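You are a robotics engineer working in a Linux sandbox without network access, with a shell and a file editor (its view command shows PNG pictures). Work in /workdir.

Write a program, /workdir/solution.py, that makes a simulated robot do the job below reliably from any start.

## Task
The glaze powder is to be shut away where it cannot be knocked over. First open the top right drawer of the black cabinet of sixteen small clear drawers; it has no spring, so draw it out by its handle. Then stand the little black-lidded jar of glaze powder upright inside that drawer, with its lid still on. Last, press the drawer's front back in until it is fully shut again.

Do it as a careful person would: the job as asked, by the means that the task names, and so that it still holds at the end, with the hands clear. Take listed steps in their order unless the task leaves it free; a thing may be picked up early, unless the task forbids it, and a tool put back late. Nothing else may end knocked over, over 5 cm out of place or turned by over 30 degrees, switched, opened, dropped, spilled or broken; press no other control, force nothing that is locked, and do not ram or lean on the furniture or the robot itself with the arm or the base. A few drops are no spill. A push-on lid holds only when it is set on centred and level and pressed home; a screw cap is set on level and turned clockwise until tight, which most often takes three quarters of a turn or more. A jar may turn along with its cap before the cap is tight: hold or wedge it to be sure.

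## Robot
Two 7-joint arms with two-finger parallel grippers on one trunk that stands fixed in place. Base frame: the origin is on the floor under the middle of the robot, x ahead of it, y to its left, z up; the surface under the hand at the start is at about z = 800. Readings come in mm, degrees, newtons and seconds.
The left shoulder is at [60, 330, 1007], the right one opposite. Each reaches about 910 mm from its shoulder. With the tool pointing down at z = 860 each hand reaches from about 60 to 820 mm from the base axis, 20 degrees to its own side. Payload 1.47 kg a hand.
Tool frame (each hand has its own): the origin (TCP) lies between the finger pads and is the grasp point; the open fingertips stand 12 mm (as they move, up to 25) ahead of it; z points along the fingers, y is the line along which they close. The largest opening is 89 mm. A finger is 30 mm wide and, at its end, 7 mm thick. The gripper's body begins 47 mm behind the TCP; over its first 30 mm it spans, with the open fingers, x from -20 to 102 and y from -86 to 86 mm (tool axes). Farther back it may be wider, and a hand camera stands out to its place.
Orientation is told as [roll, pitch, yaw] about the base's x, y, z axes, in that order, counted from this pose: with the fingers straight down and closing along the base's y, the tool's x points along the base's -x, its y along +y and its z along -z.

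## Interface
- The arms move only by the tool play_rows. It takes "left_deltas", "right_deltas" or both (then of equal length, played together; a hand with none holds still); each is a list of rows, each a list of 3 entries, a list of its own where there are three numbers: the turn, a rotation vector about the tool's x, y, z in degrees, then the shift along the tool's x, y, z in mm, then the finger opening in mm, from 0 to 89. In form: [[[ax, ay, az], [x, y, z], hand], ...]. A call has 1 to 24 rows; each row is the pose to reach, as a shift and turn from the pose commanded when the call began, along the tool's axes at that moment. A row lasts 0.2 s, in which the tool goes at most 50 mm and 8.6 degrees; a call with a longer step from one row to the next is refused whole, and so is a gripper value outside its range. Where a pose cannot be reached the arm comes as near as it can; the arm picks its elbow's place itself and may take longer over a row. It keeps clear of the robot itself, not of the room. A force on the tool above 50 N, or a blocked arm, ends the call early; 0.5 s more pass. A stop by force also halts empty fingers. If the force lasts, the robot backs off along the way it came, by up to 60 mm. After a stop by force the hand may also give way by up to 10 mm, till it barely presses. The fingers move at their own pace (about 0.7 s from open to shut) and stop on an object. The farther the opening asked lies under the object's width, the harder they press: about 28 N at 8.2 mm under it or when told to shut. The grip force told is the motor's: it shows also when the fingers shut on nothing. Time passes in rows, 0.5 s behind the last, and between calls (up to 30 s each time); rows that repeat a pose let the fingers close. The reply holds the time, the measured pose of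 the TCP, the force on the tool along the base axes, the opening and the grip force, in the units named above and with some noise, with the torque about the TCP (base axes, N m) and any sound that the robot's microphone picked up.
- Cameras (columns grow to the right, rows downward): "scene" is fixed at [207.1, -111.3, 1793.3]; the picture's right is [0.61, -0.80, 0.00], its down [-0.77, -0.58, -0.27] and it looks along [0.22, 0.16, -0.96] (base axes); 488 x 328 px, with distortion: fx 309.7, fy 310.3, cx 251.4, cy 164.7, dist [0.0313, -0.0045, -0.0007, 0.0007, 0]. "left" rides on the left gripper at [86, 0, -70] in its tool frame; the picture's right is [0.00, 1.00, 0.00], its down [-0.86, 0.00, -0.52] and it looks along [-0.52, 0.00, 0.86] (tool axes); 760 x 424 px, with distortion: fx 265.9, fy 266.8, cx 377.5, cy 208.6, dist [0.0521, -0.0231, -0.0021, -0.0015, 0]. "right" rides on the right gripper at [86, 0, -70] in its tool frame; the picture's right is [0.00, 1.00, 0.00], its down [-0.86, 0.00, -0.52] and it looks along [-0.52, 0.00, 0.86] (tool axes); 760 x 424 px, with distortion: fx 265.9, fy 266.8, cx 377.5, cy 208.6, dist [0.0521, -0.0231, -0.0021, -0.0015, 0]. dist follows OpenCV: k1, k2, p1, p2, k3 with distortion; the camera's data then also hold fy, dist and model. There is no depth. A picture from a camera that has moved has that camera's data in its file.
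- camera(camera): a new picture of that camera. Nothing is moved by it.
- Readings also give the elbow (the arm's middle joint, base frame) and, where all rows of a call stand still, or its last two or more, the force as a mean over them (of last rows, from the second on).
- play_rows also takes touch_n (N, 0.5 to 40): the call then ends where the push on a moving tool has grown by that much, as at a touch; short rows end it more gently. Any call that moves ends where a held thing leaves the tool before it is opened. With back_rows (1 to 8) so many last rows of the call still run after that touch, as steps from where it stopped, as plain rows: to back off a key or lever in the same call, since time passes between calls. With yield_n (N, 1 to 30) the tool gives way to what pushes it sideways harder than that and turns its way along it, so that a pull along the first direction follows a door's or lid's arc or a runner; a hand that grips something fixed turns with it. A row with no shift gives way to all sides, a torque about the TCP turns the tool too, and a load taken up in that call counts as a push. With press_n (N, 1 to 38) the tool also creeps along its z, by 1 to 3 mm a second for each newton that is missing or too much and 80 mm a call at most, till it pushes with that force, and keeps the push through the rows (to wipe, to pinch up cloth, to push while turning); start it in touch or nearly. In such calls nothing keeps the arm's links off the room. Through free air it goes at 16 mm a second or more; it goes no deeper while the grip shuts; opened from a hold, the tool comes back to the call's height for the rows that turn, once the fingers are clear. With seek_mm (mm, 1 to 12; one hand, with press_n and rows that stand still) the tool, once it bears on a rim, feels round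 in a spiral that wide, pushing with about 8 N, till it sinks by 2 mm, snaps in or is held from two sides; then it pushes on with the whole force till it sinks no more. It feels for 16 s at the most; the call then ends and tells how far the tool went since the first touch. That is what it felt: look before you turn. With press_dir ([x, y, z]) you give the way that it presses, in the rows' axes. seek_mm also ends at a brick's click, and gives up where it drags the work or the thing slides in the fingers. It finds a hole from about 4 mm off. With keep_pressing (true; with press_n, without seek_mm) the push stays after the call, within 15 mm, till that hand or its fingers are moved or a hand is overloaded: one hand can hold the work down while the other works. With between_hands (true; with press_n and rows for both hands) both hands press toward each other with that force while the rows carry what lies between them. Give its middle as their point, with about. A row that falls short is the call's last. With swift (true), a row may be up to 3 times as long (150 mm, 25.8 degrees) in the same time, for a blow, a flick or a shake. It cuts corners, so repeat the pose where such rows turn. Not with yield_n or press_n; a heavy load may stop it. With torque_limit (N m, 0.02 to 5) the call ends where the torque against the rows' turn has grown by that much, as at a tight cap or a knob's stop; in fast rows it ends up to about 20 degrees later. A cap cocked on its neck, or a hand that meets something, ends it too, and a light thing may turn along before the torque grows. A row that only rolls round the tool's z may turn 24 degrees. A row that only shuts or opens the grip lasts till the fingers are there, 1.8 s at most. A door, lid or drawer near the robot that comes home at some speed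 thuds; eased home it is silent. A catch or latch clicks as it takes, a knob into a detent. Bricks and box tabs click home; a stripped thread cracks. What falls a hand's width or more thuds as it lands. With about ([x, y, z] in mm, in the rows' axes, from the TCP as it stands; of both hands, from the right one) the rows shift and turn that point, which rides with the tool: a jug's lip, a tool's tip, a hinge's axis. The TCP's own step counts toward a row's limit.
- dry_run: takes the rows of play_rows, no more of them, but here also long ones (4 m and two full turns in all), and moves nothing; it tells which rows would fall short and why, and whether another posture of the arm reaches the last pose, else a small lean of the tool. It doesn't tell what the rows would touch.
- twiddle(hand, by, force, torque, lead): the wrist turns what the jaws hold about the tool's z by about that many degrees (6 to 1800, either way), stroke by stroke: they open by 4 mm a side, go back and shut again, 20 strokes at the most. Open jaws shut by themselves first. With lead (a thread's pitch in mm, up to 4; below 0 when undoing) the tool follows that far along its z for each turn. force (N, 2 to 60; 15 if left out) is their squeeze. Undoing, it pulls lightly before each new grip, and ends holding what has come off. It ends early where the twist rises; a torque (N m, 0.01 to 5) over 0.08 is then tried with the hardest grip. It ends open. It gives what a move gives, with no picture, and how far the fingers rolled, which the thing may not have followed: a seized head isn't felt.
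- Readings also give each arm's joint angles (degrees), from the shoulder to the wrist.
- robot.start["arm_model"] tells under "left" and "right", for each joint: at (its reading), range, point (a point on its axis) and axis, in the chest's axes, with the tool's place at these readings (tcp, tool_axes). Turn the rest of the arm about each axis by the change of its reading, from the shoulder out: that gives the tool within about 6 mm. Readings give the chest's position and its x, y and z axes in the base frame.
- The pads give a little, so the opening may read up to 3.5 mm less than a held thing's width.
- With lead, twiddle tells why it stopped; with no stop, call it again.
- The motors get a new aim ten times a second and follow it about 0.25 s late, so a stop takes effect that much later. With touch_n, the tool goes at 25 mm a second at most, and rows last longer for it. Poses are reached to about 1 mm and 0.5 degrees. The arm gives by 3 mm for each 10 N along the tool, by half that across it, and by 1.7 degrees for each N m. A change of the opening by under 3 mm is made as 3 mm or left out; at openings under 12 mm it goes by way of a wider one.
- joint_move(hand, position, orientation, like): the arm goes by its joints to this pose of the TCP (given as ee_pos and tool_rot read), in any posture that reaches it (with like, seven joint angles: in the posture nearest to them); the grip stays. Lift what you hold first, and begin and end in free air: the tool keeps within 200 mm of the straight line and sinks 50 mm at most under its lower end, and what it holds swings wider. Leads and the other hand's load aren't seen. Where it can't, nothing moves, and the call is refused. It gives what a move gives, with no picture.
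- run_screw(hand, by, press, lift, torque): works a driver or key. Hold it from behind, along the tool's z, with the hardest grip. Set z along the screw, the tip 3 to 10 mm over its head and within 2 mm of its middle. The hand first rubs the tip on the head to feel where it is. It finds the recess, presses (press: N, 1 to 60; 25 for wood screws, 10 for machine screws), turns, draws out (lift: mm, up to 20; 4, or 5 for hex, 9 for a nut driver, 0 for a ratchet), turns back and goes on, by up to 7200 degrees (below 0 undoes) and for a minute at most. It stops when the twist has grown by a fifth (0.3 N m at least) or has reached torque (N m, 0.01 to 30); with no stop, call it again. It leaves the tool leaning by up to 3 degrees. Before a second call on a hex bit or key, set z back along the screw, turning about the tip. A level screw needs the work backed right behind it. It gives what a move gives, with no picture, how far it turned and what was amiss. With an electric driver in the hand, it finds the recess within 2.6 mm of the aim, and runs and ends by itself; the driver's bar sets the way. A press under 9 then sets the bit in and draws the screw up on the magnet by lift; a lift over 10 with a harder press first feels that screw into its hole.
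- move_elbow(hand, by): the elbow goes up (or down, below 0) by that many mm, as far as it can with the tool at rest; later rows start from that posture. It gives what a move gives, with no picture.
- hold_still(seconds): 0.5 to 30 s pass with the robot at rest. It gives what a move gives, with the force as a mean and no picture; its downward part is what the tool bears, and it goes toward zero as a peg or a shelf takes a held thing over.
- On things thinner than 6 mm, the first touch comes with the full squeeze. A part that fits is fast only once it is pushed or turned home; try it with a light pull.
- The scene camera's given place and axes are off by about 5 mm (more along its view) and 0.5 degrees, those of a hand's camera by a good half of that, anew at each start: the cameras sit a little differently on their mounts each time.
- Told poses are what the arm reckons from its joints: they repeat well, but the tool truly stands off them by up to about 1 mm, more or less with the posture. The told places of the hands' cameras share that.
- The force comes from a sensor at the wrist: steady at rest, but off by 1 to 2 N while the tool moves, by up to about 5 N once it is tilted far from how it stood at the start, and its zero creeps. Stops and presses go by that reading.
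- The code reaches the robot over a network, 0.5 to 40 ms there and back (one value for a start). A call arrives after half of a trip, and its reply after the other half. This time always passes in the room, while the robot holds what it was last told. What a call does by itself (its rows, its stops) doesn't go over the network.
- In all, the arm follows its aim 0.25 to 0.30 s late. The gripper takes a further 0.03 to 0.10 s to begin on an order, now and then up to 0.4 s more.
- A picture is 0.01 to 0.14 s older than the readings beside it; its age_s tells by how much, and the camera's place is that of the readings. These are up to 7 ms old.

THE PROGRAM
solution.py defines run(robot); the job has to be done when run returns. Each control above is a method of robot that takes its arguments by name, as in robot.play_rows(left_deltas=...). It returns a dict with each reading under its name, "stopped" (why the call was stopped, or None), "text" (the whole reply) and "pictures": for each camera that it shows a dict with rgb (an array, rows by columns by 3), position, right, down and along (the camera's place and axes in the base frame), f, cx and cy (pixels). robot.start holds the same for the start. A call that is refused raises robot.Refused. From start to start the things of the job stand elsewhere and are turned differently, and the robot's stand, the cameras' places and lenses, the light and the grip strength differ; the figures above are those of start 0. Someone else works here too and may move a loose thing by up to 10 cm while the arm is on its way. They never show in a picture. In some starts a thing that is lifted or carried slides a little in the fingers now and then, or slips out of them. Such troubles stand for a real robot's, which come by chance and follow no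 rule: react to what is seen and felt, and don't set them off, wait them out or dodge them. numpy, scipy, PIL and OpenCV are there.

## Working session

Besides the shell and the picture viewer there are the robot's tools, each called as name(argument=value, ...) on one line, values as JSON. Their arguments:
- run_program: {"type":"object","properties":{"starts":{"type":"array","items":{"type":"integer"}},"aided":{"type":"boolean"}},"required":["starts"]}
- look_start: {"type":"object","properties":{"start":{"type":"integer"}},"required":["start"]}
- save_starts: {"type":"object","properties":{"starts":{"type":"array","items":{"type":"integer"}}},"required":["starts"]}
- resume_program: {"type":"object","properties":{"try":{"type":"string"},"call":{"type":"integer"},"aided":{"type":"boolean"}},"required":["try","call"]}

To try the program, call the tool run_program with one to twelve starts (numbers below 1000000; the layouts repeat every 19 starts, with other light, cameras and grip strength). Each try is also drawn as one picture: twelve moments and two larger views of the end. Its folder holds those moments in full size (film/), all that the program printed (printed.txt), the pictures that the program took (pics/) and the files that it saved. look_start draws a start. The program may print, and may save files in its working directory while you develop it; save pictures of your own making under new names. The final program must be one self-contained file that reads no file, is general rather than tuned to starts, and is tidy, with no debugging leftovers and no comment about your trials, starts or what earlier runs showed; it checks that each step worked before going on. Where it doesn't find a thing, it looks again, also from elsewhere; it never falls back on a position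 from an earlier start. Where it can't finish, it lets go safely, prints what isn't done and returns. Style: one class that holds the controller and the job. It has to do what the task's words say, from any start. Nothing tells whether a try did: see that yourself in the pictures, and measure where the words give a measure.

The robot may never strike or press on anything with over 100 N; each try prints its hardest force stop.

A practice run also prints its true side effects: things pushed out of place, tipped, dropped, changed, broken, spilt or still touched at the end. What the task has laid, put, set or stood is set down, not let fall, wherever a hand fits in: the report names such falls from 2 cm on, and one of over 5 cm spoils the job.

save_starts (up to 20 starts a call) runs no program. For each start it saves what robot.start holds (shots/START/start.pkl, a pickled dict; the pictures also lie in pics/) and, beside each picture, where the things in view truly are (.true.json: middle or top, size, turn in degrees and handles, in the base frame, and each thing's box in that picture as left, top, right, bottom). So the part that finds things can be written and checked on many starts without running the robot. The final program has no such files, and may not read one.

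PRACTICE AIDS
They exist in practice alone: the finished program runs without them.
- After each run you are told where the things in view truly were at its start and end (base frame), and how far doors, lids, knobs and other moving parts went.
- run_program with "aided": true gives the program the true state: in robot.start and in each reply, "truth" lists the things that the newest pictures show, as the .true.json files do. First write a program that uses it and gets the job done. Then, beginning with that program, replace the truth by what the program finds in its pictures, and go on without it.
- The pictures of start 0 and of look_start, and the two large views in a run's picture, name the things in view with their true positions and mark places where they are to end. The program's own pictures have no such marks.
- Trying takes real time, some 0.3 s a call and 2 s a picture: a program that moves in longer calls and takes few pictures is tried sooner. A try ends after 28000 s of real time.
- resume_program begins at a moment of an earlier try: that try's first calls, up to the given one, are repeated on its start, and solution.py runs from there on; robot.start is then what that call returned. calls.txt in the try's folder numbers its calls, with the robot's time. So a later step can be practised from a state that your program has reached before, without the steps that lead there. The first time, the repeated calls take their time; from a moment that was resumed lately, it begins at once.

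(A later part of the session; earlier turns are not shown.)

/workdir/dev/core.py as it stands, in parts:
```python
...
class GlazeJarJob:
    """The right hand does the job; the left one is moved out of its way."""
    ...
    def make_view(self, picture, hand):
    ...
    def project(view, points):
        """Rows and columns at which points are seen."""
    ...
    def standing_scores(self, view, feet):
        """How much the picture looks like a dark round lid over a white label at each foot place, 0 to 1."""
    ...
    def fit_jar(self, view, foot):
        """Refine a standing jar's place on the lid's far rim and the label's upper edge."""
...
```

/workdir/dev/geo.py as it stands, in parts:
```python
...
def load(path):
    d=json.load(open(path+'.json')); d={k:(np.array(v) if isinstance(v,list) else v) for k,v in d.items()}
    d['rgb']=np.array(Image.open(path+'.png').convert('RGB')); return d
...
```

```bash
cd /workdir; cat dev/core.py; cat dev/wrap.py; cat runs/005_start3/log.txt
```

```text
"""Open the cabinet's top right drawer, stand the glaze jar in it and shut it again.

Lengths are in mm and angles in degrees, in the robot's base frame unless said otherwise.
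"""
import cv2
import numpy as np
from scipy import ndimage, optimize
from scipy.spatial.transform import Rotation

UP = np.array([0.0, 0.0, 1.0])


class GlazeJarJob:
    """The right hand does the job; the left one is moved out of its way."""

    # The robot.
    SHOULDER = np.array([60.0, -330.0, 1007.0])
    WRIST_REACH = 605.0
    LEFT_REST = np.array([450.0, 250.0, 1290.0])
    OPEN = 89.0
    FINGER_HALF_WIDTH = 15.0

    # The cabinet. Its own frame has x into it, y to the left and z up, and its
    # origin in the middle of the frame's window round the top right drawer.
    TABLE_Z = 800.0
    TOP_ROW_HEIGHT = 258.0
    COLUMN, ROW = 97.0, 73.0
    WINDOW = (87.0, 63.0)
    FRONT_X = -4.0
    TAB_Z, TAB_WIDTH = 5.0, 56.0
    FLOOR_Z, RIM_Z = -27.0, 33.0
    PULL, FULL_TRAVEL = 120.0, 125.0

    # The jar; heights count from its foot.
    JAR_HEIGHT, LID_RADIUS = 51.0, 18.5

    def __init__(self, robot):
        self.robot = robot
        self.state = robot.start
        self.opening = {hand: self.OPEN for hand in ("left", "right")}
        self.camera_shift = {}
        self.origin = self.yaw = self.shut_x = self.jar = None
        self.to_do = ["open the drawer", "stand the jar in it", "shut the drawer"]

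    # ---------------------------------------------------------------- geometry

    @staticmethod
    def turn(roll=0.0, pitch=0.0, yaw=0.0):
        return Rotation.from_euler("xyz", [roll, pitch, yaw], degrees=True).as_matrix()

    def tool(self, roll=0.0, pitch=0.0, yaw=0.0):
        """The tool's axes, as columns, for an orientation as the robot tells it."""
        return self.turn(roll, pitch, yaw) @ np.diag([-1.0, 1.0, -1.0])

    def pose(self, hand="right"):
        return np.array(self.state[hand + "_ee_pos"]), self.tool(*self.state[hand + "_tool_rot"])

    def from_cabinet(self, point):
        return self.origin + self.turn(yaw=self.yaw) @ np.asarray(point, float)

    def to_cabinet(self, points):
        return (points - self.origin) @ self.turn(yaw=self.yaw)

    @staticmethod
    def tip_reach(width):
        """How far the fingertips, which swing on links, stand ahead of the TCP."""
        return np.sqrt(55.0 ** 2 - (width / 2 - 9.0) ** 2) - 30.0

    def finger_corner(self, axes, width):
        """From the TCP to the corner of the fingers that leads when the tool leans forward."""
        return axes @ [-self.FINGER_HALF_WIDTH, 0.0, self.tip_reach(width)]

    def wrist_distance(self, position, axes):
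        flange = position - 247.0 * axes[:, 2] - self.SHOULDER
        along = flange @ axes[:, 2]
        across = np.sqrt(flange @ flange - along ** 2)
        return np.hypot(along, across - 76.0)

    def least_pitch(self, position, flattest=0.0):
        """The smallest forward lean with which the arm easily reaches a place at the cabinet."""
        for pitch in np.arange(flattest, -46.0, -1.0):
            if self.wrist_distance(position, self.tool(0, pitch, self.yaw)) < self.WRIST_REACH:
                return pitch
        raise RuntimeError("the drawer is out of reach")

    # ------------------------------------------------------------------ motion

    def play(self, hand, rows, **options):
        self.state = self.robot.play_rows(**{hand + "_deltas": rows}, **options)
        return self.state["stopped"]

    def move(self, position=None, axes=None, width=None, speed=200.0, hand="right", rest=1, **options):
        """Go straight to a pose. Returns why the move was stopped, or None."""
        if width is not None:
            self.opening[hand] = float(width)
        while True:
            here, facing = self.pose(hand)
            shift = np.zeros(3) if position is None else facing.T @ (position - here)
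            spin = np.zeros(3)
            if axes is not None:
                spin = Rotation.from_matrix(facing.T @ axes).as_rotvec(degrees=True)
            count = int(max(np.linalg.norm(shift) / (0.2 * speed), np.linalg.norm(spin) / 7.0)) + 1
            shares = np.minimum(np.arange(1, count + rest + 1) / count, 1.0)[:24]
            rows = [[(spin * s).tolist(), (shift * s).tolist(), self.opening[hand]] for s in shares]
            stopped = self.play(hand, rows, **options)
            if stopped or shares[-1] == 1.0:
                return stopped
            if np.allclose(self.pose(hand)[0], here, atol=1.0) and np.allclose(self.pose(hand)[1], facing, atol=0.02):
                return "the arm gets no farther"

    def travel(self, position, axes=None, width=None, speed=200.0, hand="right"):
        """A move through free air, which has to arrive."""
        for _ in range(2):
            stopped = self.move(position, axes, width, speed, hand)
            if stopped:
                raise RuntimeError(f"a move was stopped ({stopped})")
            if np.linalg.norm(self.pose(hand)[0] - position) < 4.0:
                return
        raise RuntimeError(f"the {hand} hand does not reach {np.round(position).tolist()}")

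    def fingers(self, width, **options):
        self.move(width=width, rest=3, **options)
        return self.state["right_width"]

    def feel(self, position, force, speed=20.0):
        """Move slowly toward a place; tells whether something was touched on the way."""
        return self.move(position, speed=speed, touch_n=force) is not None

    # ----------------------------------------------------------------- pictures

    def make_view(self, picture, hand):
        view = dict(picture)
        view["tcp"], view["axes"] = self.pose(hand)
        view["width"] = self.state[hand + "_width"]
        view["grey"] = picture["rgb"].max(axis=2).astype(np.float32)
        if hand not in self.camera_shift:
            self.camera_shift[hand] = self.mount_error(view)
        view["position"] = view["position"] + view["axes"] @ self.camera_shift[hand]
        return view

    def look(self, hand="right"):
        return self.make_view(self.robot.camera(camera=hand)["pictures"][hand], hand)

    @staticmethod
    def project(view, points):
        """Rows and columns at which points are seen."""
        offset = points - view["position"]
        depth = np.maximum(offset @ view["along"], 1e-3)
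        x, y = offset @ view["right"] / depth, offset @ view["down"] / depth
        k1, k2, p1, p2, k3 = view["dist"]
        r = x * x + y * y
        gain = np.where(r < 2.7, 1 + r * (k1 + r * (k2 + r * k3)), 1e3)
        u = x * gain + 2 * p1 * x * y + p2 * (r + 2 * x * x)
        v = y * gain + p1 * (r + 2 * y * y) + 2 * p2 * x * y
        return np.stack([view["fy"] * v + view["cy"], view["f"] * u + view["cx"]])

    def sample(self, view, image, points):
        return ndimage.map_coordinates(image, self.project(view, points), order=1, cval=np.nan)

    def fit_edges(self, view, edges, guess, steps, blurs=(3.0, 1.0)):
        """Fit a model to the picture; edges(parameters) gives edge points and their way to the brighter side."""
        def cost(parameters):
            points, normals = edges(parameters)
            reach = normals * np.linalg.norm(points - view["position"], axis=1, keepdims=True) * blur / view["f"]
            rise = self.sample(view, image, points + reach) - self.sample(view, image, points - reach)
            return -np.nansum(rise) / len(points)

        best = np.array(guess, float)
        for blur in blurs:
            image = cv2.GaussianBlur(view["grey"], (0, 0), blur)
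            simplex = np.vstack([best, best + np.diag(steps) * blur])
            result = optimize.minimize(cost, best, method="Nelder-Mead",
                                       options={"initial_simplex": simplex, "xatol": 0.03, "fatol": 0.005})
            best = result.x
        return best, -result.fun

    def mount_error(self, view):
        """How far the camera sits off its told place, in the tool's axes, from the fingertips' outlines."""
        half, tip = view["width"] / 2, self.tip_reach(view["width"])
        points, normals = [], []
        for side in (-1, 1):
            for t in np.linspace(0, 1, 8):
                points += [[15, side * (half + 6.5), tip - 6 - 9 * t], [14.5, side * (half + 2 + 3 * t), tip - 1],
                           [9 - 18 * t, side * half, tip], [-15, side * half, tip - 7 - 30 * t]]
                normals += [[0, side, 0], [0.7, 0, 0.7], [0, -side, 0], [0, -side, 0]]
        axes = view["axes"]
        points, normals = view["tcp"] + np.array(points) @ axes.T, np.array(normals) @ axes.T
        shift, contrast = self.fit_edges(view, lambda s: (points - axes @ s, normals),
                                         np.zeros(3), [0.7] * 3, blurs=(6.0, 3.0, 1.2))
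        return shift if contrast > 15 and np.linalg.norm(shift) < 15 else np.zeros(3)

    # ------------------------------------------------------- seeing the cabinet

    def search_cabinet(self, views):
        """Try upright planes for four by four bright windows between dark bars."""
        per_column = 20
        across = np.arange(-150, 150) * self.COLUMN / per_column
        depths = np.arange(300.0, 900.0, 5.0)
        top_row = self.TABLE_Z + self.TOP_ROW_HEIGHT
        heights = top_row + self.ROW * (0.5 - np.arange(9) / 2)
        grid = np.stack(np.broadcast_arrays(depths[:, None, None], across, heights[:, None]), axis=-1)
        best_score, best = 0.0, None
        for yaw in np.arange(-40.0, 41.0, 2.0):
            axes, scores = self.turn(yaw=yaw), 0.0
            for view in views:
                light = np.log(self.sample(view, view["grey"], grid @ axes.T) + 10)
                smooth = ndimage.uniform_filter1d(np.nan_to_num(light, nan=3.5), 11, axis=2)
                bars = np.stack([smooth[:, :-1:2], smooth[:, 2::2]]
                                + [np.roll(light[:, 1::2], side * per_column // 2, axis=2) for side in (-1, 1)])
                contrast = smooth[:, 1::2] - (bars.mean(axis=0) + bars.max(axis=0)) / 2
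                columns = np.nan_to_num(contrast.clip(0, 0.8)).mean(axis=1)
                scores = scores + sum(np.roll(columns, -k * per_column, axis=1) for k in range(4)) / 4 / len(views)
            i, j = np.unravel_index(scores.argmax(), scores.shape)
            if scores[i, j] > best_score:
                best_score, best = scores[i, j], np.append(axes @ [depths[i], across[j], top_row], yaw)
        return best if best_score > 0.4 else None

    def fit_cabinet(self, view, guess):
        """Refine the cabinet's [x, y, z, yaw] on the windows' edges; None if they are not there."""
        width, height = self.WINDOW
        points, normals = [], []
        for y in np.arange(4) * self.COLUMN:
            for z in np.arange(4) * -self.ROW:
                for side in (-1, 1):
                    for t in np.linspace(-0.35, 0.35, 5):
                        points += [[0, y + side * width / 2, z + t * height], [0, y + t * width, z + side * height / 2]]
                        normals += [[0, -side, 0], [0, 0, -side]]
        points, normals = np.array(points), np.array(normals)

        def edges(pose):
            axes = self.turn(yaw=pose[3])
            return pose[:3] + points @ axes.T, normals @ axes.T

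        pose, contrast = self.fit_edges(view, edges, guess, [1.0, 1.0, 1.0, 0.3])
        return pose if contrast > 12 and np.abs(pose - guess).max() < 20 else None

    # ----------------------------------------------------------- seeing the jar

    def without_fingers(self, view):
        """The picture's log brightness, blank where the hand's own fingers are."""
        half, tip = view["width"] / 2, self.tip_reach(view["width"])
        mask = np.zeros(view["grey"].shape, np.uint8)
        for side in (-1, 1):
            for ys, zs in (((-2, 13), (2, -40)), ((-2, 30), (-35, -56)), ((5, 48), (-50, -70))):
                box = np.array([[x, side * (half + y), tip + z] for x in (-17, 17) for y in ys for z in zs])
                pixels = self.project(view, view["tcp"] + box @ view["axes"].T)[::-1].T
                cv2.fillConvexPoly(mask, cv2.convexHull(pixels.clip(-2000, 2000).astype(np.int32)), 1)
        return np.where(mask, np.nan, np.log(view["grey"] + 10))

    def standing_scores(self, view, feet):
        """How much the picture looks like a dark round lid over a white label at each foot place, 0 to 1."""
        light = self.without_fingers(view)
        toward = (view["position"] - feet) * [1, 1, 0]
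        toward /= np.linalg.norm(toward, axis=1, keepdims=True) + 1e-9
        beside = np.cross(UP, toward)

        def ring(radius, height, angles):
            a = np.radians(angles)[:, None, None]
            return self.sample(view, light, feet + height * UP + radius * (np.cos(a) * toward + np.sin(a) * beside))

        top = self.JAR_HEIGHT
        lid = np.vstack([ring(13, top, np.arange(0, 360, 45)), ring(0, top, [0]), ring(18.5, 45, [-40, 0, 40])])
        dark = np.sort(lid, axis=0)[-3:].mean(axis=0)
        label = ring(20.5, 16, np.arange(-60, 61, 20))
        round_lid = np.nan_to_num((ring(24, top, np.arange(75, 286, 30)) - dark).clip(0, 1)).mean(axis=0)
        white = (label - dark).clip(0, 1.8).mean(axis=0) / 1.8
        stands_out = np.nan_to_num((label.mean(axis=0) - ring(30, 0, np.arange(-60, 61, 30))).clip(0, 0.3)).mean(axis=0)
        return np.nan_to_num(round_lid * white * (0.7 + stands_out))

    def fit_jar(self, view, foot):
        """Refine a standing jar's place on the lid's far rim and the label's upper edge."""
        toward = view["position"] - foot
        bearing = np.arctan2(toward[1], toward[0])
        far, near = (np.stack([np.cos(a), np.sin(a), 0 * a], axis=1)
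                     for a in (bearing + np.radians(np.linspace(80, 280, 25)),
                               bearing + np.radians(np.linspace(-60, 60, 12))))
        points = np.vstack([self.LID_RADIUS * far + self.JAR_HEIGHT * UP, 18.5 * near + 24 * UP])
        normals = np.vstack([far, 0.7 * near - 0.7 * UP])
        place, _ = self.fit_edges(view, lambda xy: (points + np.append(xy, foot[2]), normals),
                                  foot[:2], [1.0, 1.0], blurs=(2.0, 1.0))
        return np.append(place, foot[2])

    def find_jar(self, view, middle, radius, least=0.45):
        """The foot of the jar if it stands within a radius of a place, on a surface at that height."""
        steps = np.arange(-radius, radius + 1, 3.0)
        feet = middle + np.stack(np.broadcast_arrays(steps[:, None], steps, 0.0), axis=-1).reshape(-1, 3)
        scores = self.standing_scores(view, feet)
        self.note("jar", feet[scores.argmax()], scores.max())
        return self.fit_jar(view, feet[scores.argmax()]) if scores.max() > least else None

    def note(self, *words):
        pass

    # ---------------------------------------------------------------- the survey

    def survey(self):
        views = [self.make_view(self.state["pictures"][hand], hand) for hand in ("left", "right")]
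< truncated lines 299-372 >
...axes, height, self.shut_x + 8, force, speed=10)
            self.note("depth", depth)
            if depth is not None and depth > self.shut_x - 1.5:
                break
        else:
            raise RuntimeError("the drawer does not go fully home")

    # ------------------------------------------------------------------- the jar

    def spot(self):
        """Where the jar's foot is to stand in the open drawer."""
        return self.from_cabinet([self.shut_x - self.PULL + 50, 0, self.FLOOR_Z])

    def hover(self):
        return self.spot() + (self.RIM_Z - self.FLOOR_Z + 30 + self.JAR_HEIGHT) * UP

    def pick_axes(self, foot):
        offset = foot - self.SHOULDER
        return self.tool(0, self.least_pitch(self.hover()), np.degrees(np.arctan2(offset[1], offset[0])) - 40)

    def lane(self, foot, height):
        """A place at a height near the jar from which the hand rises and sinks clear of the open drawer."""
        x, y, _ = self.to_cabinet(foot)
        return np.append(self.from_cabinet([min(x, -90), min(y, -190), 0])[:2], height)

    def pick_jar(self):
        """Close in on the jar, looking again at every step, and grip its lid."""
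        for height in (130, 85, self.JAR_HEIGHT):
            for _ in range(6):
                axes = self.pick_axes(self.jar)
                aim = self.jar + height * UP
                if height > self.JAR_HEIGHT:
                    self.travel(aim, axes, self.OPEN)
                elif self.feel(aim, force=4, speed=25):
                    return False
                seen = self.find_jar(self.look(), self.jar, 130)
                if seen is None:
                    return False
                moved = np.linalg.norm(seen - self.jar)
                self.note("seen", seen, moved)
                if height == self.JAR_HEIGHT:
                    if moved > 7:
                        return False
                    break
                self.jar = seen
                if moved < 10:
                    break
        self.fingers(20)
        return self.holds_jar()

    def holds_jar(self):
        return 28 < self.state["right_width"] < 47

    def stow_jar(self):
        for _ in range(4):
            here = self.pose()[0]
            if here[2] < 1000:
                self.fingers(self.OPEN)
                self.travel(np.append(here[:2], max(here[2], self.TABLE_Z + 130)))
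            else:
                self.travel(self.lane(self.jar, here[2]), self.pick_axes(self.jar), self.OPEN)
            self.travel(self.lane(self.jar, self.TABLE_Z + 260), self.pick_axes(self.jar))
            seen = self.find_jar(self.look(), self.jar, 300)
            if seen is None:
                self.look("left"); self.robot.camera(camera="scene")
                raise RuntimeError("the jar was not found")
            self.jar = seen
            if not self.pick_jar():
                continue
            axes = self.tool(0, self.least_pitch(self.hover()), self.yaw)
            lifted = self.pose()[0] + 40 * UP
            lost = False
            for position, facing, speed in ((lifted, None, 50), (self.lane(self.jar, lifted[2] + 60), axes, 120),
                                            (self.lane(self.jar, self.hover()[2]), axes, 120), (self.hover(), axes, 120)):
                if self.move(position, facing, speed=speed) or not self.holds_jar():
                    lost = True
                    break
            if lost:
                self.robot.hold_still(seconds=2); self.look()
                continue
            self.look()
            self.feel(self.spot() + (self.JAR_HEIGHT - 10) * UP, force=4, speed=22)
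            self.note("set", self.pose()[0] - self.spot())
            self.fingers(self.state["right_width"] + 9)
            self.travel(self.hover() - 20 * UP, speed=50)
            if self.find_jar(self.look(), self.spot(), 30) is None:
                raise RuntimeError("the jar is not seen standing in the drawer")
            return
        raise RuntimeError("the jar could not be carried")

    # ------------------------------------------------------------------- the job

    def run(self):
        try:
            self.survey()
            self.measure_cabinet()
            for step in (self.open_drawer, self.stow_jar, self.shut_drawer):
                step()
                self.to_do.pop(0)
            self.travel(self.from_cabinet([-130, 0, 70]))
            print("Done: the jar stands in the shut drawer.")
        except (RuntimeError, self.robot.Refused) as error:
            print(f"Not done: {', '.join(self.to_do)}: {error}")


def run(robot):
    GlazeJarJob(robot).run()


import pickle as _pk, sys as _sys
class _Log:
    def __init__(s, robot):
        s._r=robot; s.start=robot.start; s.Refused=robot.Refused; s.f=open('log.txt','w'); s.n=0; s.T={}; s.job=None
        s.last=robot.start
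    def w(s,*a):
        s.f.write(' '.join(str(np.round(x,2).tolist()) if isinstance(x,(np.ndarray,float,np.floating)) else str(x) for x in a)+'\n'); s.f.flush()
    def __getattr__(s,name):
        fn=getattr(s._r,name)
        def call(**kw):
            s.n+=1; l=fn(**kw)
            fr=_sys._getframe(1); names=[]
            while fr and len(names)<4:
                if fr.f_code.co_name not in('play','move','run','<module>'): names.append(f'{fr.f_code.co_name}')
                if fr.f_code.co_name=='run': break
                fr=fr.f_back
            for t in l.get('truth',[]): s.T[t['name']]=t
            tr=''
            if 'glaze powder jar' in s.T:
                j=s.T['glaze powder jar']; tr=f"| J {j['centre']} {j['tilt']} D {s.T['top right parts cabinet drawer']['now']}"
            if name=='camera':
                _pk.dump(dict(pic=l['pictures'][kw['camera']],cam=kw['camera'],state={k:v for k,v in s.last.items() if k not in('pictures',)},shift=s.job.camera_shift,truth=s.T),open(f'v{s.n:03d}.pkl','wb'))
                s.w(s.n,'CAM',kw['camera'],'<'.join(names),tr)
            elif 'right_ee_pos' in l:
                s.last=l; h='left' if 'left_deltas' in kw else 'right'
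                s.w(s.n,'<'.join(names),l['time'],l[h+'_ee_pos'],l[h+'_tool_rot'],'F',l[h+'_force'],'w',l[h+'_width'],'q',[round(q) for q in l[h+'_joint angles']],tr,('STOP '+l['stopped'][8:130]) if l['stopped'] else '',('HEARD '+str(l['heard'])) if 'heard' in l else '',[k for k in l if 'leant' in k or 'short' in k] or '')
            else: s.w(s.n,name,l['text'][:300])
            return l
        return call
def run(robot):
    lg=_Log(robot); job=GlazeJarJob(lg); lg.job=job; job.note=lambda *a: lg.w('   note',*a); job.run()
   note jar [547.0, -260.0, 800.0] 0.7200000286102295
1 travel<survey 4.9 [449.8, 250.2, 1290.4] [0.0, -0.1, 10.0] F [0.1, 0.9, 0.3] w 88.8 q [29, 2, -18, 57, 1, 120, -159] | J [549.0, -260.0, 824.0] 0 D 0.0   
2 travel<measure_cabinet 7.7 [534.7, 19.5, 1092.6] [-0.1, -29.9, 0.4] F [0.1, -0.2, -0.1] w 88.8 q [41, 4, 2, 100, -24, 55, -127] | J [549.0, -260.0, 824.0] 0 D 0.0   
3 CAM right look<measure_cabinet | J [549.0, -260.0, 824.0] 0 D 0.0
   note cabinet [639.99, 23.47, 1058.47, 0.33]
4 travel<open_drawer 8.9 [588.9, 22.8, 1069.8] [0.1, -28.2, -0.2] F [0.3, 0.3, -0.1] w 72.0 q [38, 14, 1, 91, -22, 54, -131] | J [549.0, -260.0, 824.0] 0 D 0.0   
5 feel<feel_front<open_drawer 12.0 [613.1, 23.8, 1069.4] [0.1, -28.1, -0.2] F [-1.4, -0.2, -0.5] w 72.0 q [37, 18, 1, 86, -21, 55, -134] | J [549.0, -260.0, 824.0] 0 D -0.0 STOP in row 13 (right hand): the force on the tool changed by as much as was asked; the commanded pose now lies on the row's li  
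   note shut_x -5.23
6 travel<open_drawer 12.9 [609.5, 23.3, 1069.4] [0.1, -28.2, -0.2] F [0.0, 0.3, 0.2] w 72.0 q [37, 17, 1, 87, -21, 55, -133] | J [549.0, -260.0, 824.0] 0 D -0.0   
7 fingers<open_drawer 14.7 [609.0, 24.7, 1069.7] [0.5, -28.3, -0.1] F [0.0, 4.3, 0.5] w 55.6 q [37, 17, 1, 87, -21, 54, -133] | J [549.0, -260.0, 824.0] 0 D 0.4   
8 open_drawer 19.1 [489.5, 24.7, 1070.3] [-0.9, -28.5, -0.1] F [0.4, 3.9, 0.2] w 55.6 q [42, 0, 5, 108, -26, 55, -121] | J [549.0, -260.0, 824.0] 0 D 120.0   
9 fingers<open_drawer 20.6 [489.6, 23.3, 1069.8] [-1.6, -28.1, -0.3] F [0.1, 0.6, -0.3] w 72.0 q [42, 1, 5, 107, -26, 57, -121] | J [549.0, -260.0, 824.0] 0 D 120.2   
10 travel<open_drawer 21.8 [464.5, 23.2, 1084.9] [-1.6, -28.2, -0.3] F [0.1, 0.0, -0.3] w 72.0 q [43, -3, 6, 108, -26, 59, -120] | J [549.0, -260.0, 824.0] 0 D 120.2   
11 travel<open_drawer 23.1 [464.1, 23.1, 1164.7] [-1.6, -28.1, -0.3] F [-0.1, -0.2, -0.4] w 72.0 q [43, -2, 7, 95, -23, 71, -125] | J [549.0, -260.0, 824.0] 0 D 120.2   
12 travel<stow_jar 25.5 [547.8, -259.3, 1165.7] [0.2, -21.4, -32.2] F [0.3, 0.4, -0.1] w 88.8 q [27, -8, -10, 99, -18, 75, -129] | J [549.0, -260.0, 824.0] 0 D 120.2   
13 travel<stow_jar 26.9 [548.1, -259.6, 1059.1] [-0.1, -21.1, -31.5] F [-0.2, 0.4, -0.2] w 88.8 q [26, -9, -11, 117, -20, 59, -125] | J [549.0, -260.0, 824.0] 0 D 120.2   
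14 CAM right look<stow_jar | J [549.0, -260.0, 824.0] 0 D 120.2
   note jar [551.5, -262.12, 800.0] 0.7300000190734863
15 travel<pick_jar<stow_jar 28.6 [549.0, -261.2, 930.5] [-0.3, -20.9, -32.0] F [0.5, 0.0, 0.3] w 88.8 q [24, -2, -11, 130, -24, 39, -118] | J [549.0, -260.0, 824.0] 0 D 120.2   
16 CAM right look<pick_jar<stow_jar | J [549.0, -260.0, 824.0] 0 D 120.2
   note jar [551.97, -262.69, 800.0] 0.8299999833106995
   note seen [550.35, -261.53, 800.0] 0.42
17 travel<pick_jar<stow_jar 29.9 [550.5, -261.1, 884.5] [0.3, -20.8, -32.3] F [0.1, 0.3, -0.3] w 88.8 q [23, 3, -12, 133, -27, 31, -115] | J [549.0, -260.0, 824.0] 0 D 120.2   
18 CAM right look<pick_jar<stow_jar | J [549.0, -260.0, 824.0] 0 D 120.2
   note jar [549.35, -265.53, 800.0] 0.5799999833106995
   note seen [550.26, -261.79, 800.0] 0.27
19 feel<pick_jar<stow_jar 32.1 [550.2, -261.9, 851.5] [0.3, -20.8, -32.3] F [0.6, 0.3, 0.4] w 88.8 q [23, 7, -12, 134, -29, 26, -112] | J [549.0, -260.0, 824.0] 0 D 120.2   
20 CAM right look<pick_jar<stow_jar | J [549.0, -260.0, 824.0] 0 D 120.2
   note jar [546.26, -262.79, 800.0] 0.3100000023841858
21 fingers<stow_jar 33.5 [550.2, -261.8, 851.6] [0.3, -20.8, -32.3] F [0.6, 0.3, 0.4] w 88.8 q [23, 7, -12, 134, -29, 26, -112] | J [549.0, -260.0, 824.0] 0 D 120.2   
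22 travel<stow_jar 34.6 [550.3, -261.0, 930.1] [0.3, -20.8, -32.3] F [-0.3, 0.0, -0.1] w 88.8 q [23, -2, -10, 130, -24, 38, -118] | J [549.0, -260.0, 824.0] 0 D 120.2   
23 travel<stow_jar 36.2 [550.4, -262.6, 1059.7] [0.1, -21.1, -32.0] F [0.1, 0.3, 0.0] w 88.8 q [23, -9, -9, 116, -19, 59, -126] | J [549.0, -260.0, 824.0] 0 D 120.2   
24 CAM right look<stow_jar | J [549.0, -260.0, 824.0] 0 D 120.2
   note jar [553.26, -261.79, 800.0] 0.5899999737739563
25 travel<pick_jar<stow_jar 37.9 [549.3, -262.2, 929.5] [-0.1, -20.9, -32.0] F [0.0, -0.1, -0.1] w 88.8 q [22, -2, -9, 130, -24, 38, -118] | J [549.0, -260.0, 824.0] 0 D 120.2   
26 CAM right look<pick_jar<stow_jar | J [549.0, -260.0, 824.0] 0 D 120.2
   note jar [552.37, -262.82, 800.0] 0.8199999928474426
   note seen [550.22, -261.57, 800.0] 0.29
27 travel<pick_jar<stow_jar 39.2 [550.8, -261.6, 885.7] [-0.1, -21.0, -32.0] F [-0.1, 0.2, 0.3] w 88.8 q [21, 3, -10, 133, -27, 32, -115] | J [549.0, -260.0, 824.0] 0 D 120.2   
28 CAM right look<pick_jar<stow_jar | J [549.0, -260.0, 824.0] 0 D 120.2
   note jar [552.22, -265.57, 800.0] 0.5600000023841858
   note seen [550.3, -261.63, 800.0] 0.09
29 feel<pick_jar<stow_jar 41.4 [550.2, -261.4, 850.5] [-0.1, -20.9, -32.0] F [0.0, 0.1, -0.4] w 88.8 q [21, 7, -10, 134, -30, 26, -111] | J [549.0, -260.0, 824.0] 0 D 120.2   
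30 CAM right look<pick_jar<stow_jar | J [549.0, -260.0, 824.0] 0 D 120.2
   note jar [546.3, -262.63, 800.0] 0.3199999928474426
31 fingers<stow_jar 42.8 [550.3, -261.2, 850.8] [-0.1, -21.0, -32.0] F [0.2, 0.2, -0.3] w 88.8 q [21, 7, -10, 134, -30, 26, -111] | J [549.0, -260.0, 824.0] 0 D 120.2   
32 travel<stow_jar 44.0 [550.3, -261.3, 930.3] [0.0, -21.0, -32.0] F [-0.2, -0.2, 0.1] w 88.8 q [21, -2, -8, 130, -24, 39, -118] | J [549.0, -260.0, 824.0] 0 D 120.2   
33 travel<stow_jar 45.5 [550.2, -261.1, 1060.3] [0.0, -21.0, -32.0] F [0.0, 0.0, -0.5] w 88.8 q [28, -9, -13, 116, -20, 59, -125] | J [549.0, -260.0, 824.0] 0 D 120.2   
34 CAM right look<stow_jar | J [549.0, -260.0, 824.0] 0 D 120.2
   note jar [553.3, -261.63, 800.0] 0.6299999952316284
35 travel<pick_jar<stow_jar 47.3 [549.6, -263.1, 929.0] [-0.1, -20.9, -32.1] F [0.1, 0.1, 0.0] w 88.8 q [26, -2, -14, 130, -24, 38, -118] | J [549.0, -260.0, 824.0] 0 D 120.2   
36 CAM right look<pick_jar<stow_jar | J [549.0, -260.0, 824.0] 0 D 120.2
   note jar [552.01, -262.55, 800.0] 0.8299999833106995
   note seen [549.97, -261.66, 800.0] 0.12
37 travel<pick_jar<stow_jar 48.5 [550.4, -261.3, 885.1] [0.1, -21.2, -32.1] F [0.4, -0.3, 0.1] w 88.8 q [25, 3, -14, 133, -27, 31, -114] | J [549.0, -260.0, 824.0] 0 D 120.2   
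38 CAM right look<pick_jar<stow_jar | J [549.0, -260.0, 824.0] 0 D 120.2
   note jar [554.97, -265.66, 800.0] 0.5600000023841858
   note seen [550.31, -261.7, 800.0] 0.35
39 feel<pick_jar<stow_jar 50.7 [550.0, -261.1, 851.3] [0.1, -21.2, -32.1] F [0.0, -0.1, -0.2] w 88.8 q [25, 7, -14, 134, -30, 26, -111] | J [549.0, -260.0, 824.0] 0 D 120.2   
40 CAM right look<pick_jar<stow_jar | J [549.0, -260.0, 824.0] 0 D 120.2
   note jar [546.31, -262.7, 800.0] 0.30000001192092896
41 fingers<stow_jar 52.2 [550.0, -261.1, 851.2] [0.1, -21.2, -32.1] F [0.2, -0.1, -0.1] w 88.8 q [25, 7, -14, 134, -30, 26, -111] | J [549.0, -260.0, 824.0] 0 D 120.2   
42 travel<stow_jar 53.3 [550.7, -261.3, 930.9] [0.1, -21.2, -32.1] F [-0.1, 0.0, -0.3] w 88.8 q [25, -2, -12, 130, -25, 38, -118] | J [549.0, -260.0, 824.0] 0 D 120.2   
43 travel<stow_jar 54.9 [549.9, -261.6, 1059.8] [0.0, -21.0, -32.0] F [0.4, 0.2, -0.4] w 88.8 q [26, -9, -11, 116, -20, 59, -125] | J [549.0, -260.0, 824.0] 0 D 120.2   
44 CAM right look<stow_jar | J [549.0, -260.0, 824.0] 0 D 120.2
   note jar [553.31, -261.7, 800.0] 0.6299999952316284
45 travel<pick_jar<stow_jar 56.6 [549.7, -261.7, 929.0] [-0.1, -21.0, -32.0] F [0.4, -0.1, 0.2] w 88.8 q [24, -2, -11, 131, -24, 38, -118] | J [549.0, -260.0, 824.0] 0 D 120.2   
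46 CAM right look<pick_jar<stow_jar | J [549.0, -260.0, 824.0] 0 D 120.2
   note jar [552.0, -262.7, 800.0] 0.8500000238418579
   note seen [550.04, -261.47, 800.0] 0.24
47 travel<pick_jar<stow_jar 57.9 [550.2, -261.4, 885.3] [-0.1, -21.0, -32.0] F [-0.2, -0.3, 0.0] w 88.8 q [23, 3, -12, 133, -27, 31, -115] | J [549.0, -260.0, 824.0] 0 D 120.2   
48 CAM right look<pick_jar<stow_jar | J [549.0, -260.0, 824.0] 0 D 120.2
   note jar [555.04, -265.47, 800.0] 0.5899999737739563
   note seen [550.35, -261.44, 800.0] 0.31
49 feel<pick_jar<stow_jar 60.1 [550.3, -261.7, 851.6] [-0.1, -21.0, -32.0] F [0.0, 0.0, -0.3] w 88.8 q [23, 7, -12, 134, -30, 26, -111] | J [549.0, -260.0, 824.0] 0 D 120.2   
50 CAM right look<pick_jar<stow_jar | J [549.0, -260.0, 824.0] 0 D 120.2
   note jar [546.35, -262.44, 800.0] 0.3100000023841858
```

```bash
cd /workdir; sed -n 294,376p dev/core.py; cat > dev/vm.py <<'EOF'
import sys,pickle,numpy as np,cv2
d=sys.argv[1]; ims=[]
for n in sys.argv[2:]:
    p=pickle.load(open(f'{d}/v{int(n):03d}.pkl','rb'))
    im=p['pic']['rgb'][:,:,::-1].copy()
    im=cv2.resize(im,(760,int(760*im.shape[0]/im.shape[1])))
    im=np.pad(im,((0,max(0,424-im.shape[0])),(0,0),(0,0)))[:424]
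    cv2.putText(im,n,(5,20),0,0.7,(0,0,255),2); ims.append(im)
if len(ims)%2: ims.append(0*ims[0])
cv2.imwrite('/tmp/z.png',np.vstack([np.hstack(ims[i:i+2]) for i in range(0,len(ims),2)]))
EOF
python dev/vm.py runs/005_start3 14 16 18 20
```

```text
    # ---------------------------------------------------------------- the survey

    def survey(self):
        views = [self.make_view(self.state["pictures"][hand], hand) for hand in ("left", "right")]
        pose = self.search_cabinet(views)
        self.jar = self.find_jar(views[1], np.array([500.0, -100.0, self.TABLE_Z]), 400, least=0.35)
        self.travel(self.LEFT_REST, self.tool(yaw=10), hand="left")
        for y in (-60.0, -250.0, 60.0):
            if pose is not None:
                break
            self.travel(np.array([380.0, y, 1220.0]), self.tool(pitch=-20))
            pose = self.search_cabinet([self.look()])
        if pose is None:
            raise RuntimeError("the cabinet was not found")
        self.origin, self.yaw = pose[:3], pose[3]

    def measure_cabinet(self):
        """Look at the top right drawer from close by."""
        axes = self.tool(0, -30, self.yaw)
        for offset in ([-100, 0, 35], [-130, 25, 60], [-130, -25, 20]):
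            self.travel(self.from_cabinet(offset), axes, self.OPEN)
            pose = self.fit_cabinet(self.look(), np.append(self.origin, self.yaw))
            self.note("cabinet", pose)
            if pose is not None:
                self.origin, self.yaw = pose[:3], pose[3]
                return
        raise RuntimeError("the drawers were not made out from close by")

    # ---------------------------------------------------------------- the drawer

    def front_axes(self):
        """The tool's axes for work on the drawer's front."""
        return self.tool(0, self.least_pitch(self.from_cabinet([-25, 0, 40]), flattest=-28.0), self.yaw)

    def feel_front(self, axes, height, until, force, speed):
        """Move the fingers' corner in toward a depth; tells the depth at which it met resistance, or None."""
        corner = self.finger_corner(axes, self.opening["right"])
        if not self.feel(self.from_cabinet([until, 0, height]) - corner, force, speed):
            return None
        return self.to_cabinet(self.pose()[0] + corner)[0]

    def open_drawer(self):
        """Take the handle, a flat tab, by its two ends and draw it out."""
        axes, inward = self.front_axes(), self.turn(yaw=self.yaw)[:, 0]
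        width, height = self.TAB_WIDTH + 16, self.TAB_Z - 3
        for _ in range(3):
            self.travel(self.from_cabinet([self.FRONT_X - 26, 0, height]) - self.finger_corner(axes, width), axes, width)
            self.shut_x = self.feel_front(axes, height, self.FRONT_X + 8, force=3.5, speed=12)
            self.note("shut_x", self.shut_x)
            if self.shut_x is not None and abs(self.shut_x - self.FRONT_X) < 6:
                self.travel(self.pose()[0] - 4 * inward)
                if abs(self.fingers(self.TAB_WIDTH - 16, yield_n=2) - self.TAB_WIDTH) < 4:
                    break
            self.fingers(width)
            self.travel(self.pose()[0] - 40 * inward)
            self.measure_cabinet()
        else:
            raise RuntimeError("the handle could not be gripped")
        start = self.pose()[0]
        self.origin = self.from_cabinet([0, self.to_cabinet(start)[1], 0])
        self.move(start - self.PULL * inward, speed=35, yield_n=5)
        drawn = (start - self.pose()[0]) @ inward
        held = abs(self.state["right_width"] - self.TAB_WIDTH) < 4
        self.fingers(width)
        self.travel(self.pose()[0] - 25 * inward + 15 * UP, speed=80)
        if not held or drawn < self.PULL - 8:
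            raise RuntimeError("the drawer did not come out")
        self.travel(self.pose()[0] + 80 * UP)

    def shut_drawer(self):
        """Press the front, above the handle, with shut fingers until it is back where it was."""
        axes, height = self.front_axes(), self.TAB_Z + 17
        before = self.from_cabinet([self.shut_x - self.FULL_TRAVEL - 15, 0, height]) - self.finger_corner(axes, 0)
        self.travel(self.from_cabinet([self.shut_x - self.FULL_TRAVEL - 55, 0, self.RIM_Z + 60]), axes, 0)
        self.travel(before, axes, speed=80)
        depth = self.feel_front(axes, height, self.shut_x - 10, force=8, speed=25)
        for force in (5, 8, 10):
            depth = self.feel_front(axes, height, self.shut_x + 8, force, speed=10)
            self.note("depth", depth)
            if depth is not None and depth > self.shut_x - 1.5:
                break
        else:
            raise RuntimeError("the drawer does not go fully home")
```

View /tmp/z.png

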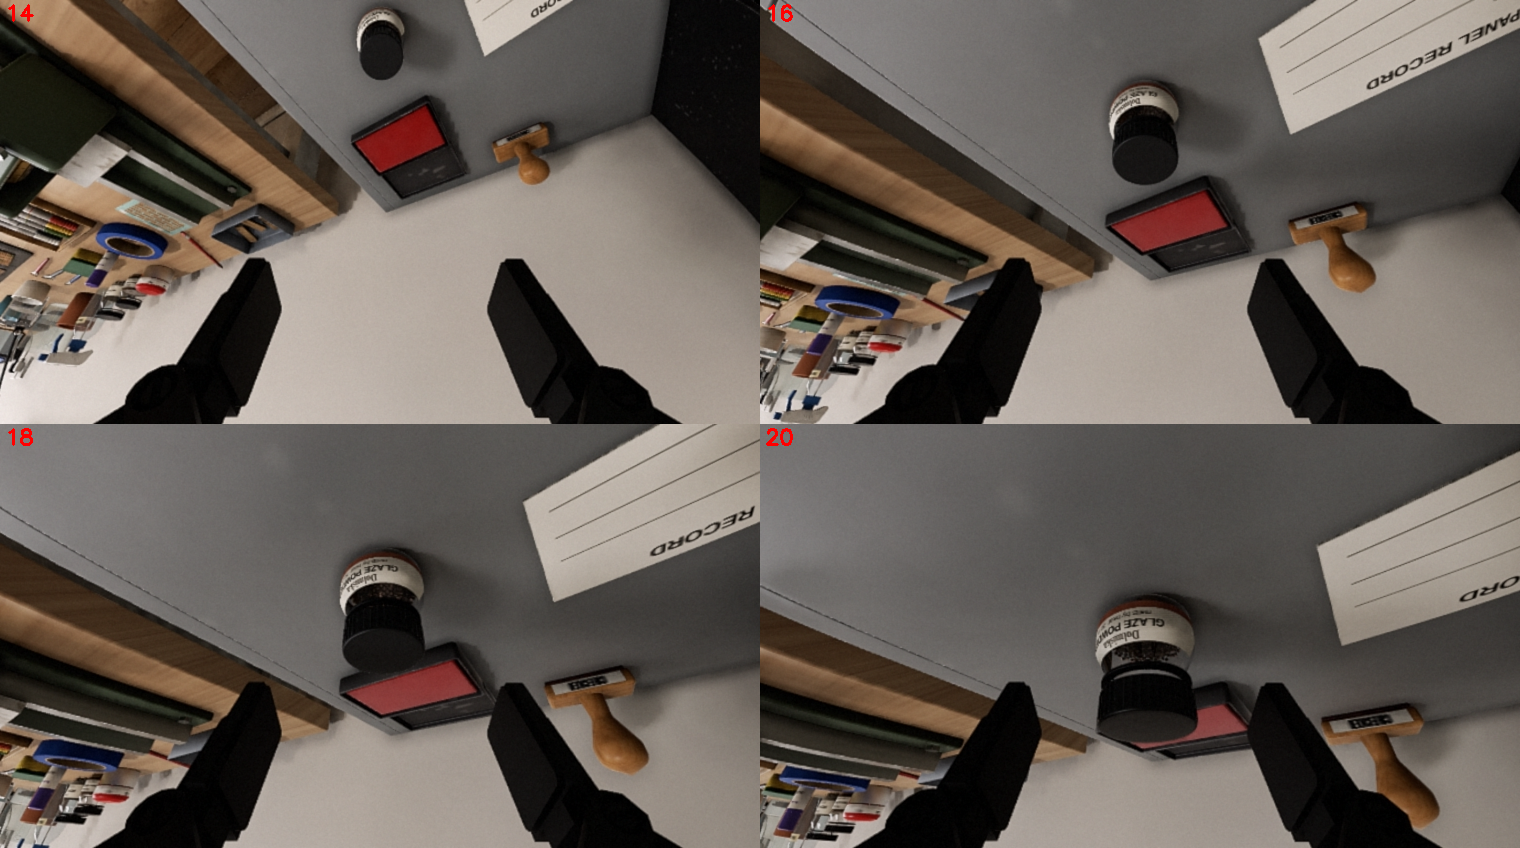

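```bash
cd /workdir; python - <<'EOF'
s=open('dev/core.py').read()
s=s.replace('''    def standing_scores(self, view, feet):
        """How much the picture looks like a dark round lid over a white label at each foot place, 0 to 1."""''','''    def standing_scores(self, view, feet):
        """For each foot place, from 0 to 1: how far a white label lies under a dark lid, and how round that lid is."""''')
s=s.replace('''        return np.nan_to_num(round_lid * white * (0.7 + stands_out))''','''        return np.nan_to_num(white * (0.7 + stands_out)), round_lid''')
s=s.replace('''        scores = self.standing_scores(view, feet)
''','''        scores = np.multiply(*self.standing_scores(view, feet))
''')
open('dev/core.py','w').write(s)
EOF
cat > dev/off.py <<'EOF'
import sys,pickle,glob,numpy as np,cv2
sys.path.insert(0,'/workdir/dev')
import core
class R: start=None
def view_of(f):
    p=pickle.load(open(f,'rb')); j=core.GlazeJarJob(R); j.state=p['state']; j.camera_shift=dict(p['shift'])
    return j,j.make_view(p['pic'],p['cam']),p
EOF
python - <<'EOF'
import sys; sys.path.insert(0,'/workdir/dev')
from off import *
for f in sorted(glob.glob('/workdir/runs/005_start*/v*.pkl')):
    j,v,p=view_of(f)
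    if v['tcp'][2]>870: continue
    c=np.array(p['truth']['glaze powder jar']['centre']); foot=np.append(v['tcp'][:2],800)
    d=np.array([[0,0,0],[5,0,0],[-5,0,0],[10,0,0],[-10,0,0],[0,5,0],[0,-5,0],[0,10,0],[0,-10,0],[20,0,0]])
    a,b=j.standing_scores(v,foot+d)
    print(f[-22:],np.round(a,2), np.round(j.fit_jar(v,foot)-foot,1))
EOF
```

```text
ns/005_start3/v020.pkl [0.26 0.3  0.35 0.07 0.02 0.26 0.35 0.02 0.1  0.  ] [ 0.3 -0.6  0. ]
ns/005_start3/v030.pkl [0.16 0.29 0.35 0.13 0.01 0.25 0.3  0.01 0.08 0.  ] [ 0.2 -0.7  0. ]
ns/005_start3/v040.pkl [0.14 0.34 0.33 0.11 0.01 0.24 0.3  0.01 0.08 0.  ] [ 0.6 -1.   0. ]
ns/005_start3/v050.pkl [0.22 0.23 0.34 0.09 0.02 0.25 0.32 0.01 0.1  0.  ] [-0.  -0.4  0. ]
ns/005_start4/v020.pkl [0.29 0.04 0.28 0.09 0.04 0.07 0.17 0.01 0.05 0.  ] [-1.  -1.3  0. ]
ns/005_start4/v030.pkl [0.26 0.14 0.24 0.08 0.05 0.22 0.21 0.   0.03 0.  ] [-0.5 -0.4  0. ]
ns/005_start4/v040.pkl [0.17 0.13 0.24 0.12 0.07 0.19 0.24 0.01 0.02 0.  ] [-1.1 -0.3  0. ]
ns/005_start4/v050.pkl [0.26 0.11 0.24 0.18 0.07 0.2  0.15 0.   0.01 0.  ] [-0.6 -0.1  0. ]
ns/005_start6/v020.pkl [0.35 0.45 0.45 0.02 0.03 0.28 0.67 0.04 0.17 0.  ] [ 0.5 -1.2  0. ]
ns/005_start7/v020.pkl [0.3  0.42 0.38 0.19 0.12 0.2  0.28 0.   0.05 0.  ] [-0.   0.1  0. ]
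ns/005_start7/v030.pkl [0.26 0.38 0.35 0.27 0.08 0.27 0.28 0.01 0.2  0.05] [ 1.3 -0.5  0. ]
ns/005_start7/v040.pkl [0.15 0.48 0.32 0.2  0.12 0.23 0.29 0.01 0.11 0.01] [0.3 0.4 0. ]
ns/005_start7/v050.pkl [0.23 0.43 0.33 0.16 0.17 0.2  0.32 0.   0.23 0.  ] [-0.  -0.8  0. ]
```

```bash
cd /workdir; python - <<'EOF'
import sys; sys.path.insert(0,'/workdir/dev')
from off import *
ims=[]
for f in ['005_start3/v018','005_start3/v020','005_start4/v020','005_start6/v020','005_start7/v020','005_start7/v016']:
    j,v,p=view_of(f'/workdir/runs/{f}.pkl')
    foot=np.append(v['tcp'][:2],800); foot=j.fit_jar(v,foot)
    t=(v['position']-foot)*[1,1,0]; t/=np.linalg.norm(t); b=np.cross([0,0,1],t)
    c=j.project(v,foot+[0,0,30]); r0,c0=int(c[0])-100,int(c[1])-100
    im=cv2.resize((255*(v['rgb'][max(r0,0):r0+200,c0:c0+200,::-1]/255)**0.6).astype(np.uint8),(500,500),interpolation=cv2.INTER_CUBIC)
    for rad,h,ang,col in [(13,51,np.arange(0,360,45),(0,0,255)),(18.5,45,[-40,0,40],(0,0,255)),(20.5,16,np.arange(-60,61,20),(0,255,0)),(24,51,np.arange(75,286,30),(255,0,0)),(18.5,51,np.arange(0,360,15),(0,255,255))]:
        for a in np.radians(ang):
            q=j.project(v,foot+[0,0,h]+rad*(np.cos(a)*t+np.sin(a)*b))
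            cv2.circle(im,(int((q[1]-c0+.5)*2.5),int((q[0]-r0+.5)*2.5)),2,col,-1)
    ims.append(im)
cv2.imwrite('/tmp/z.png',np.vstack([np.hstack(ims[:3]),np.hstack(ims[3:])]))
EOF
```

```text
(no output)
```

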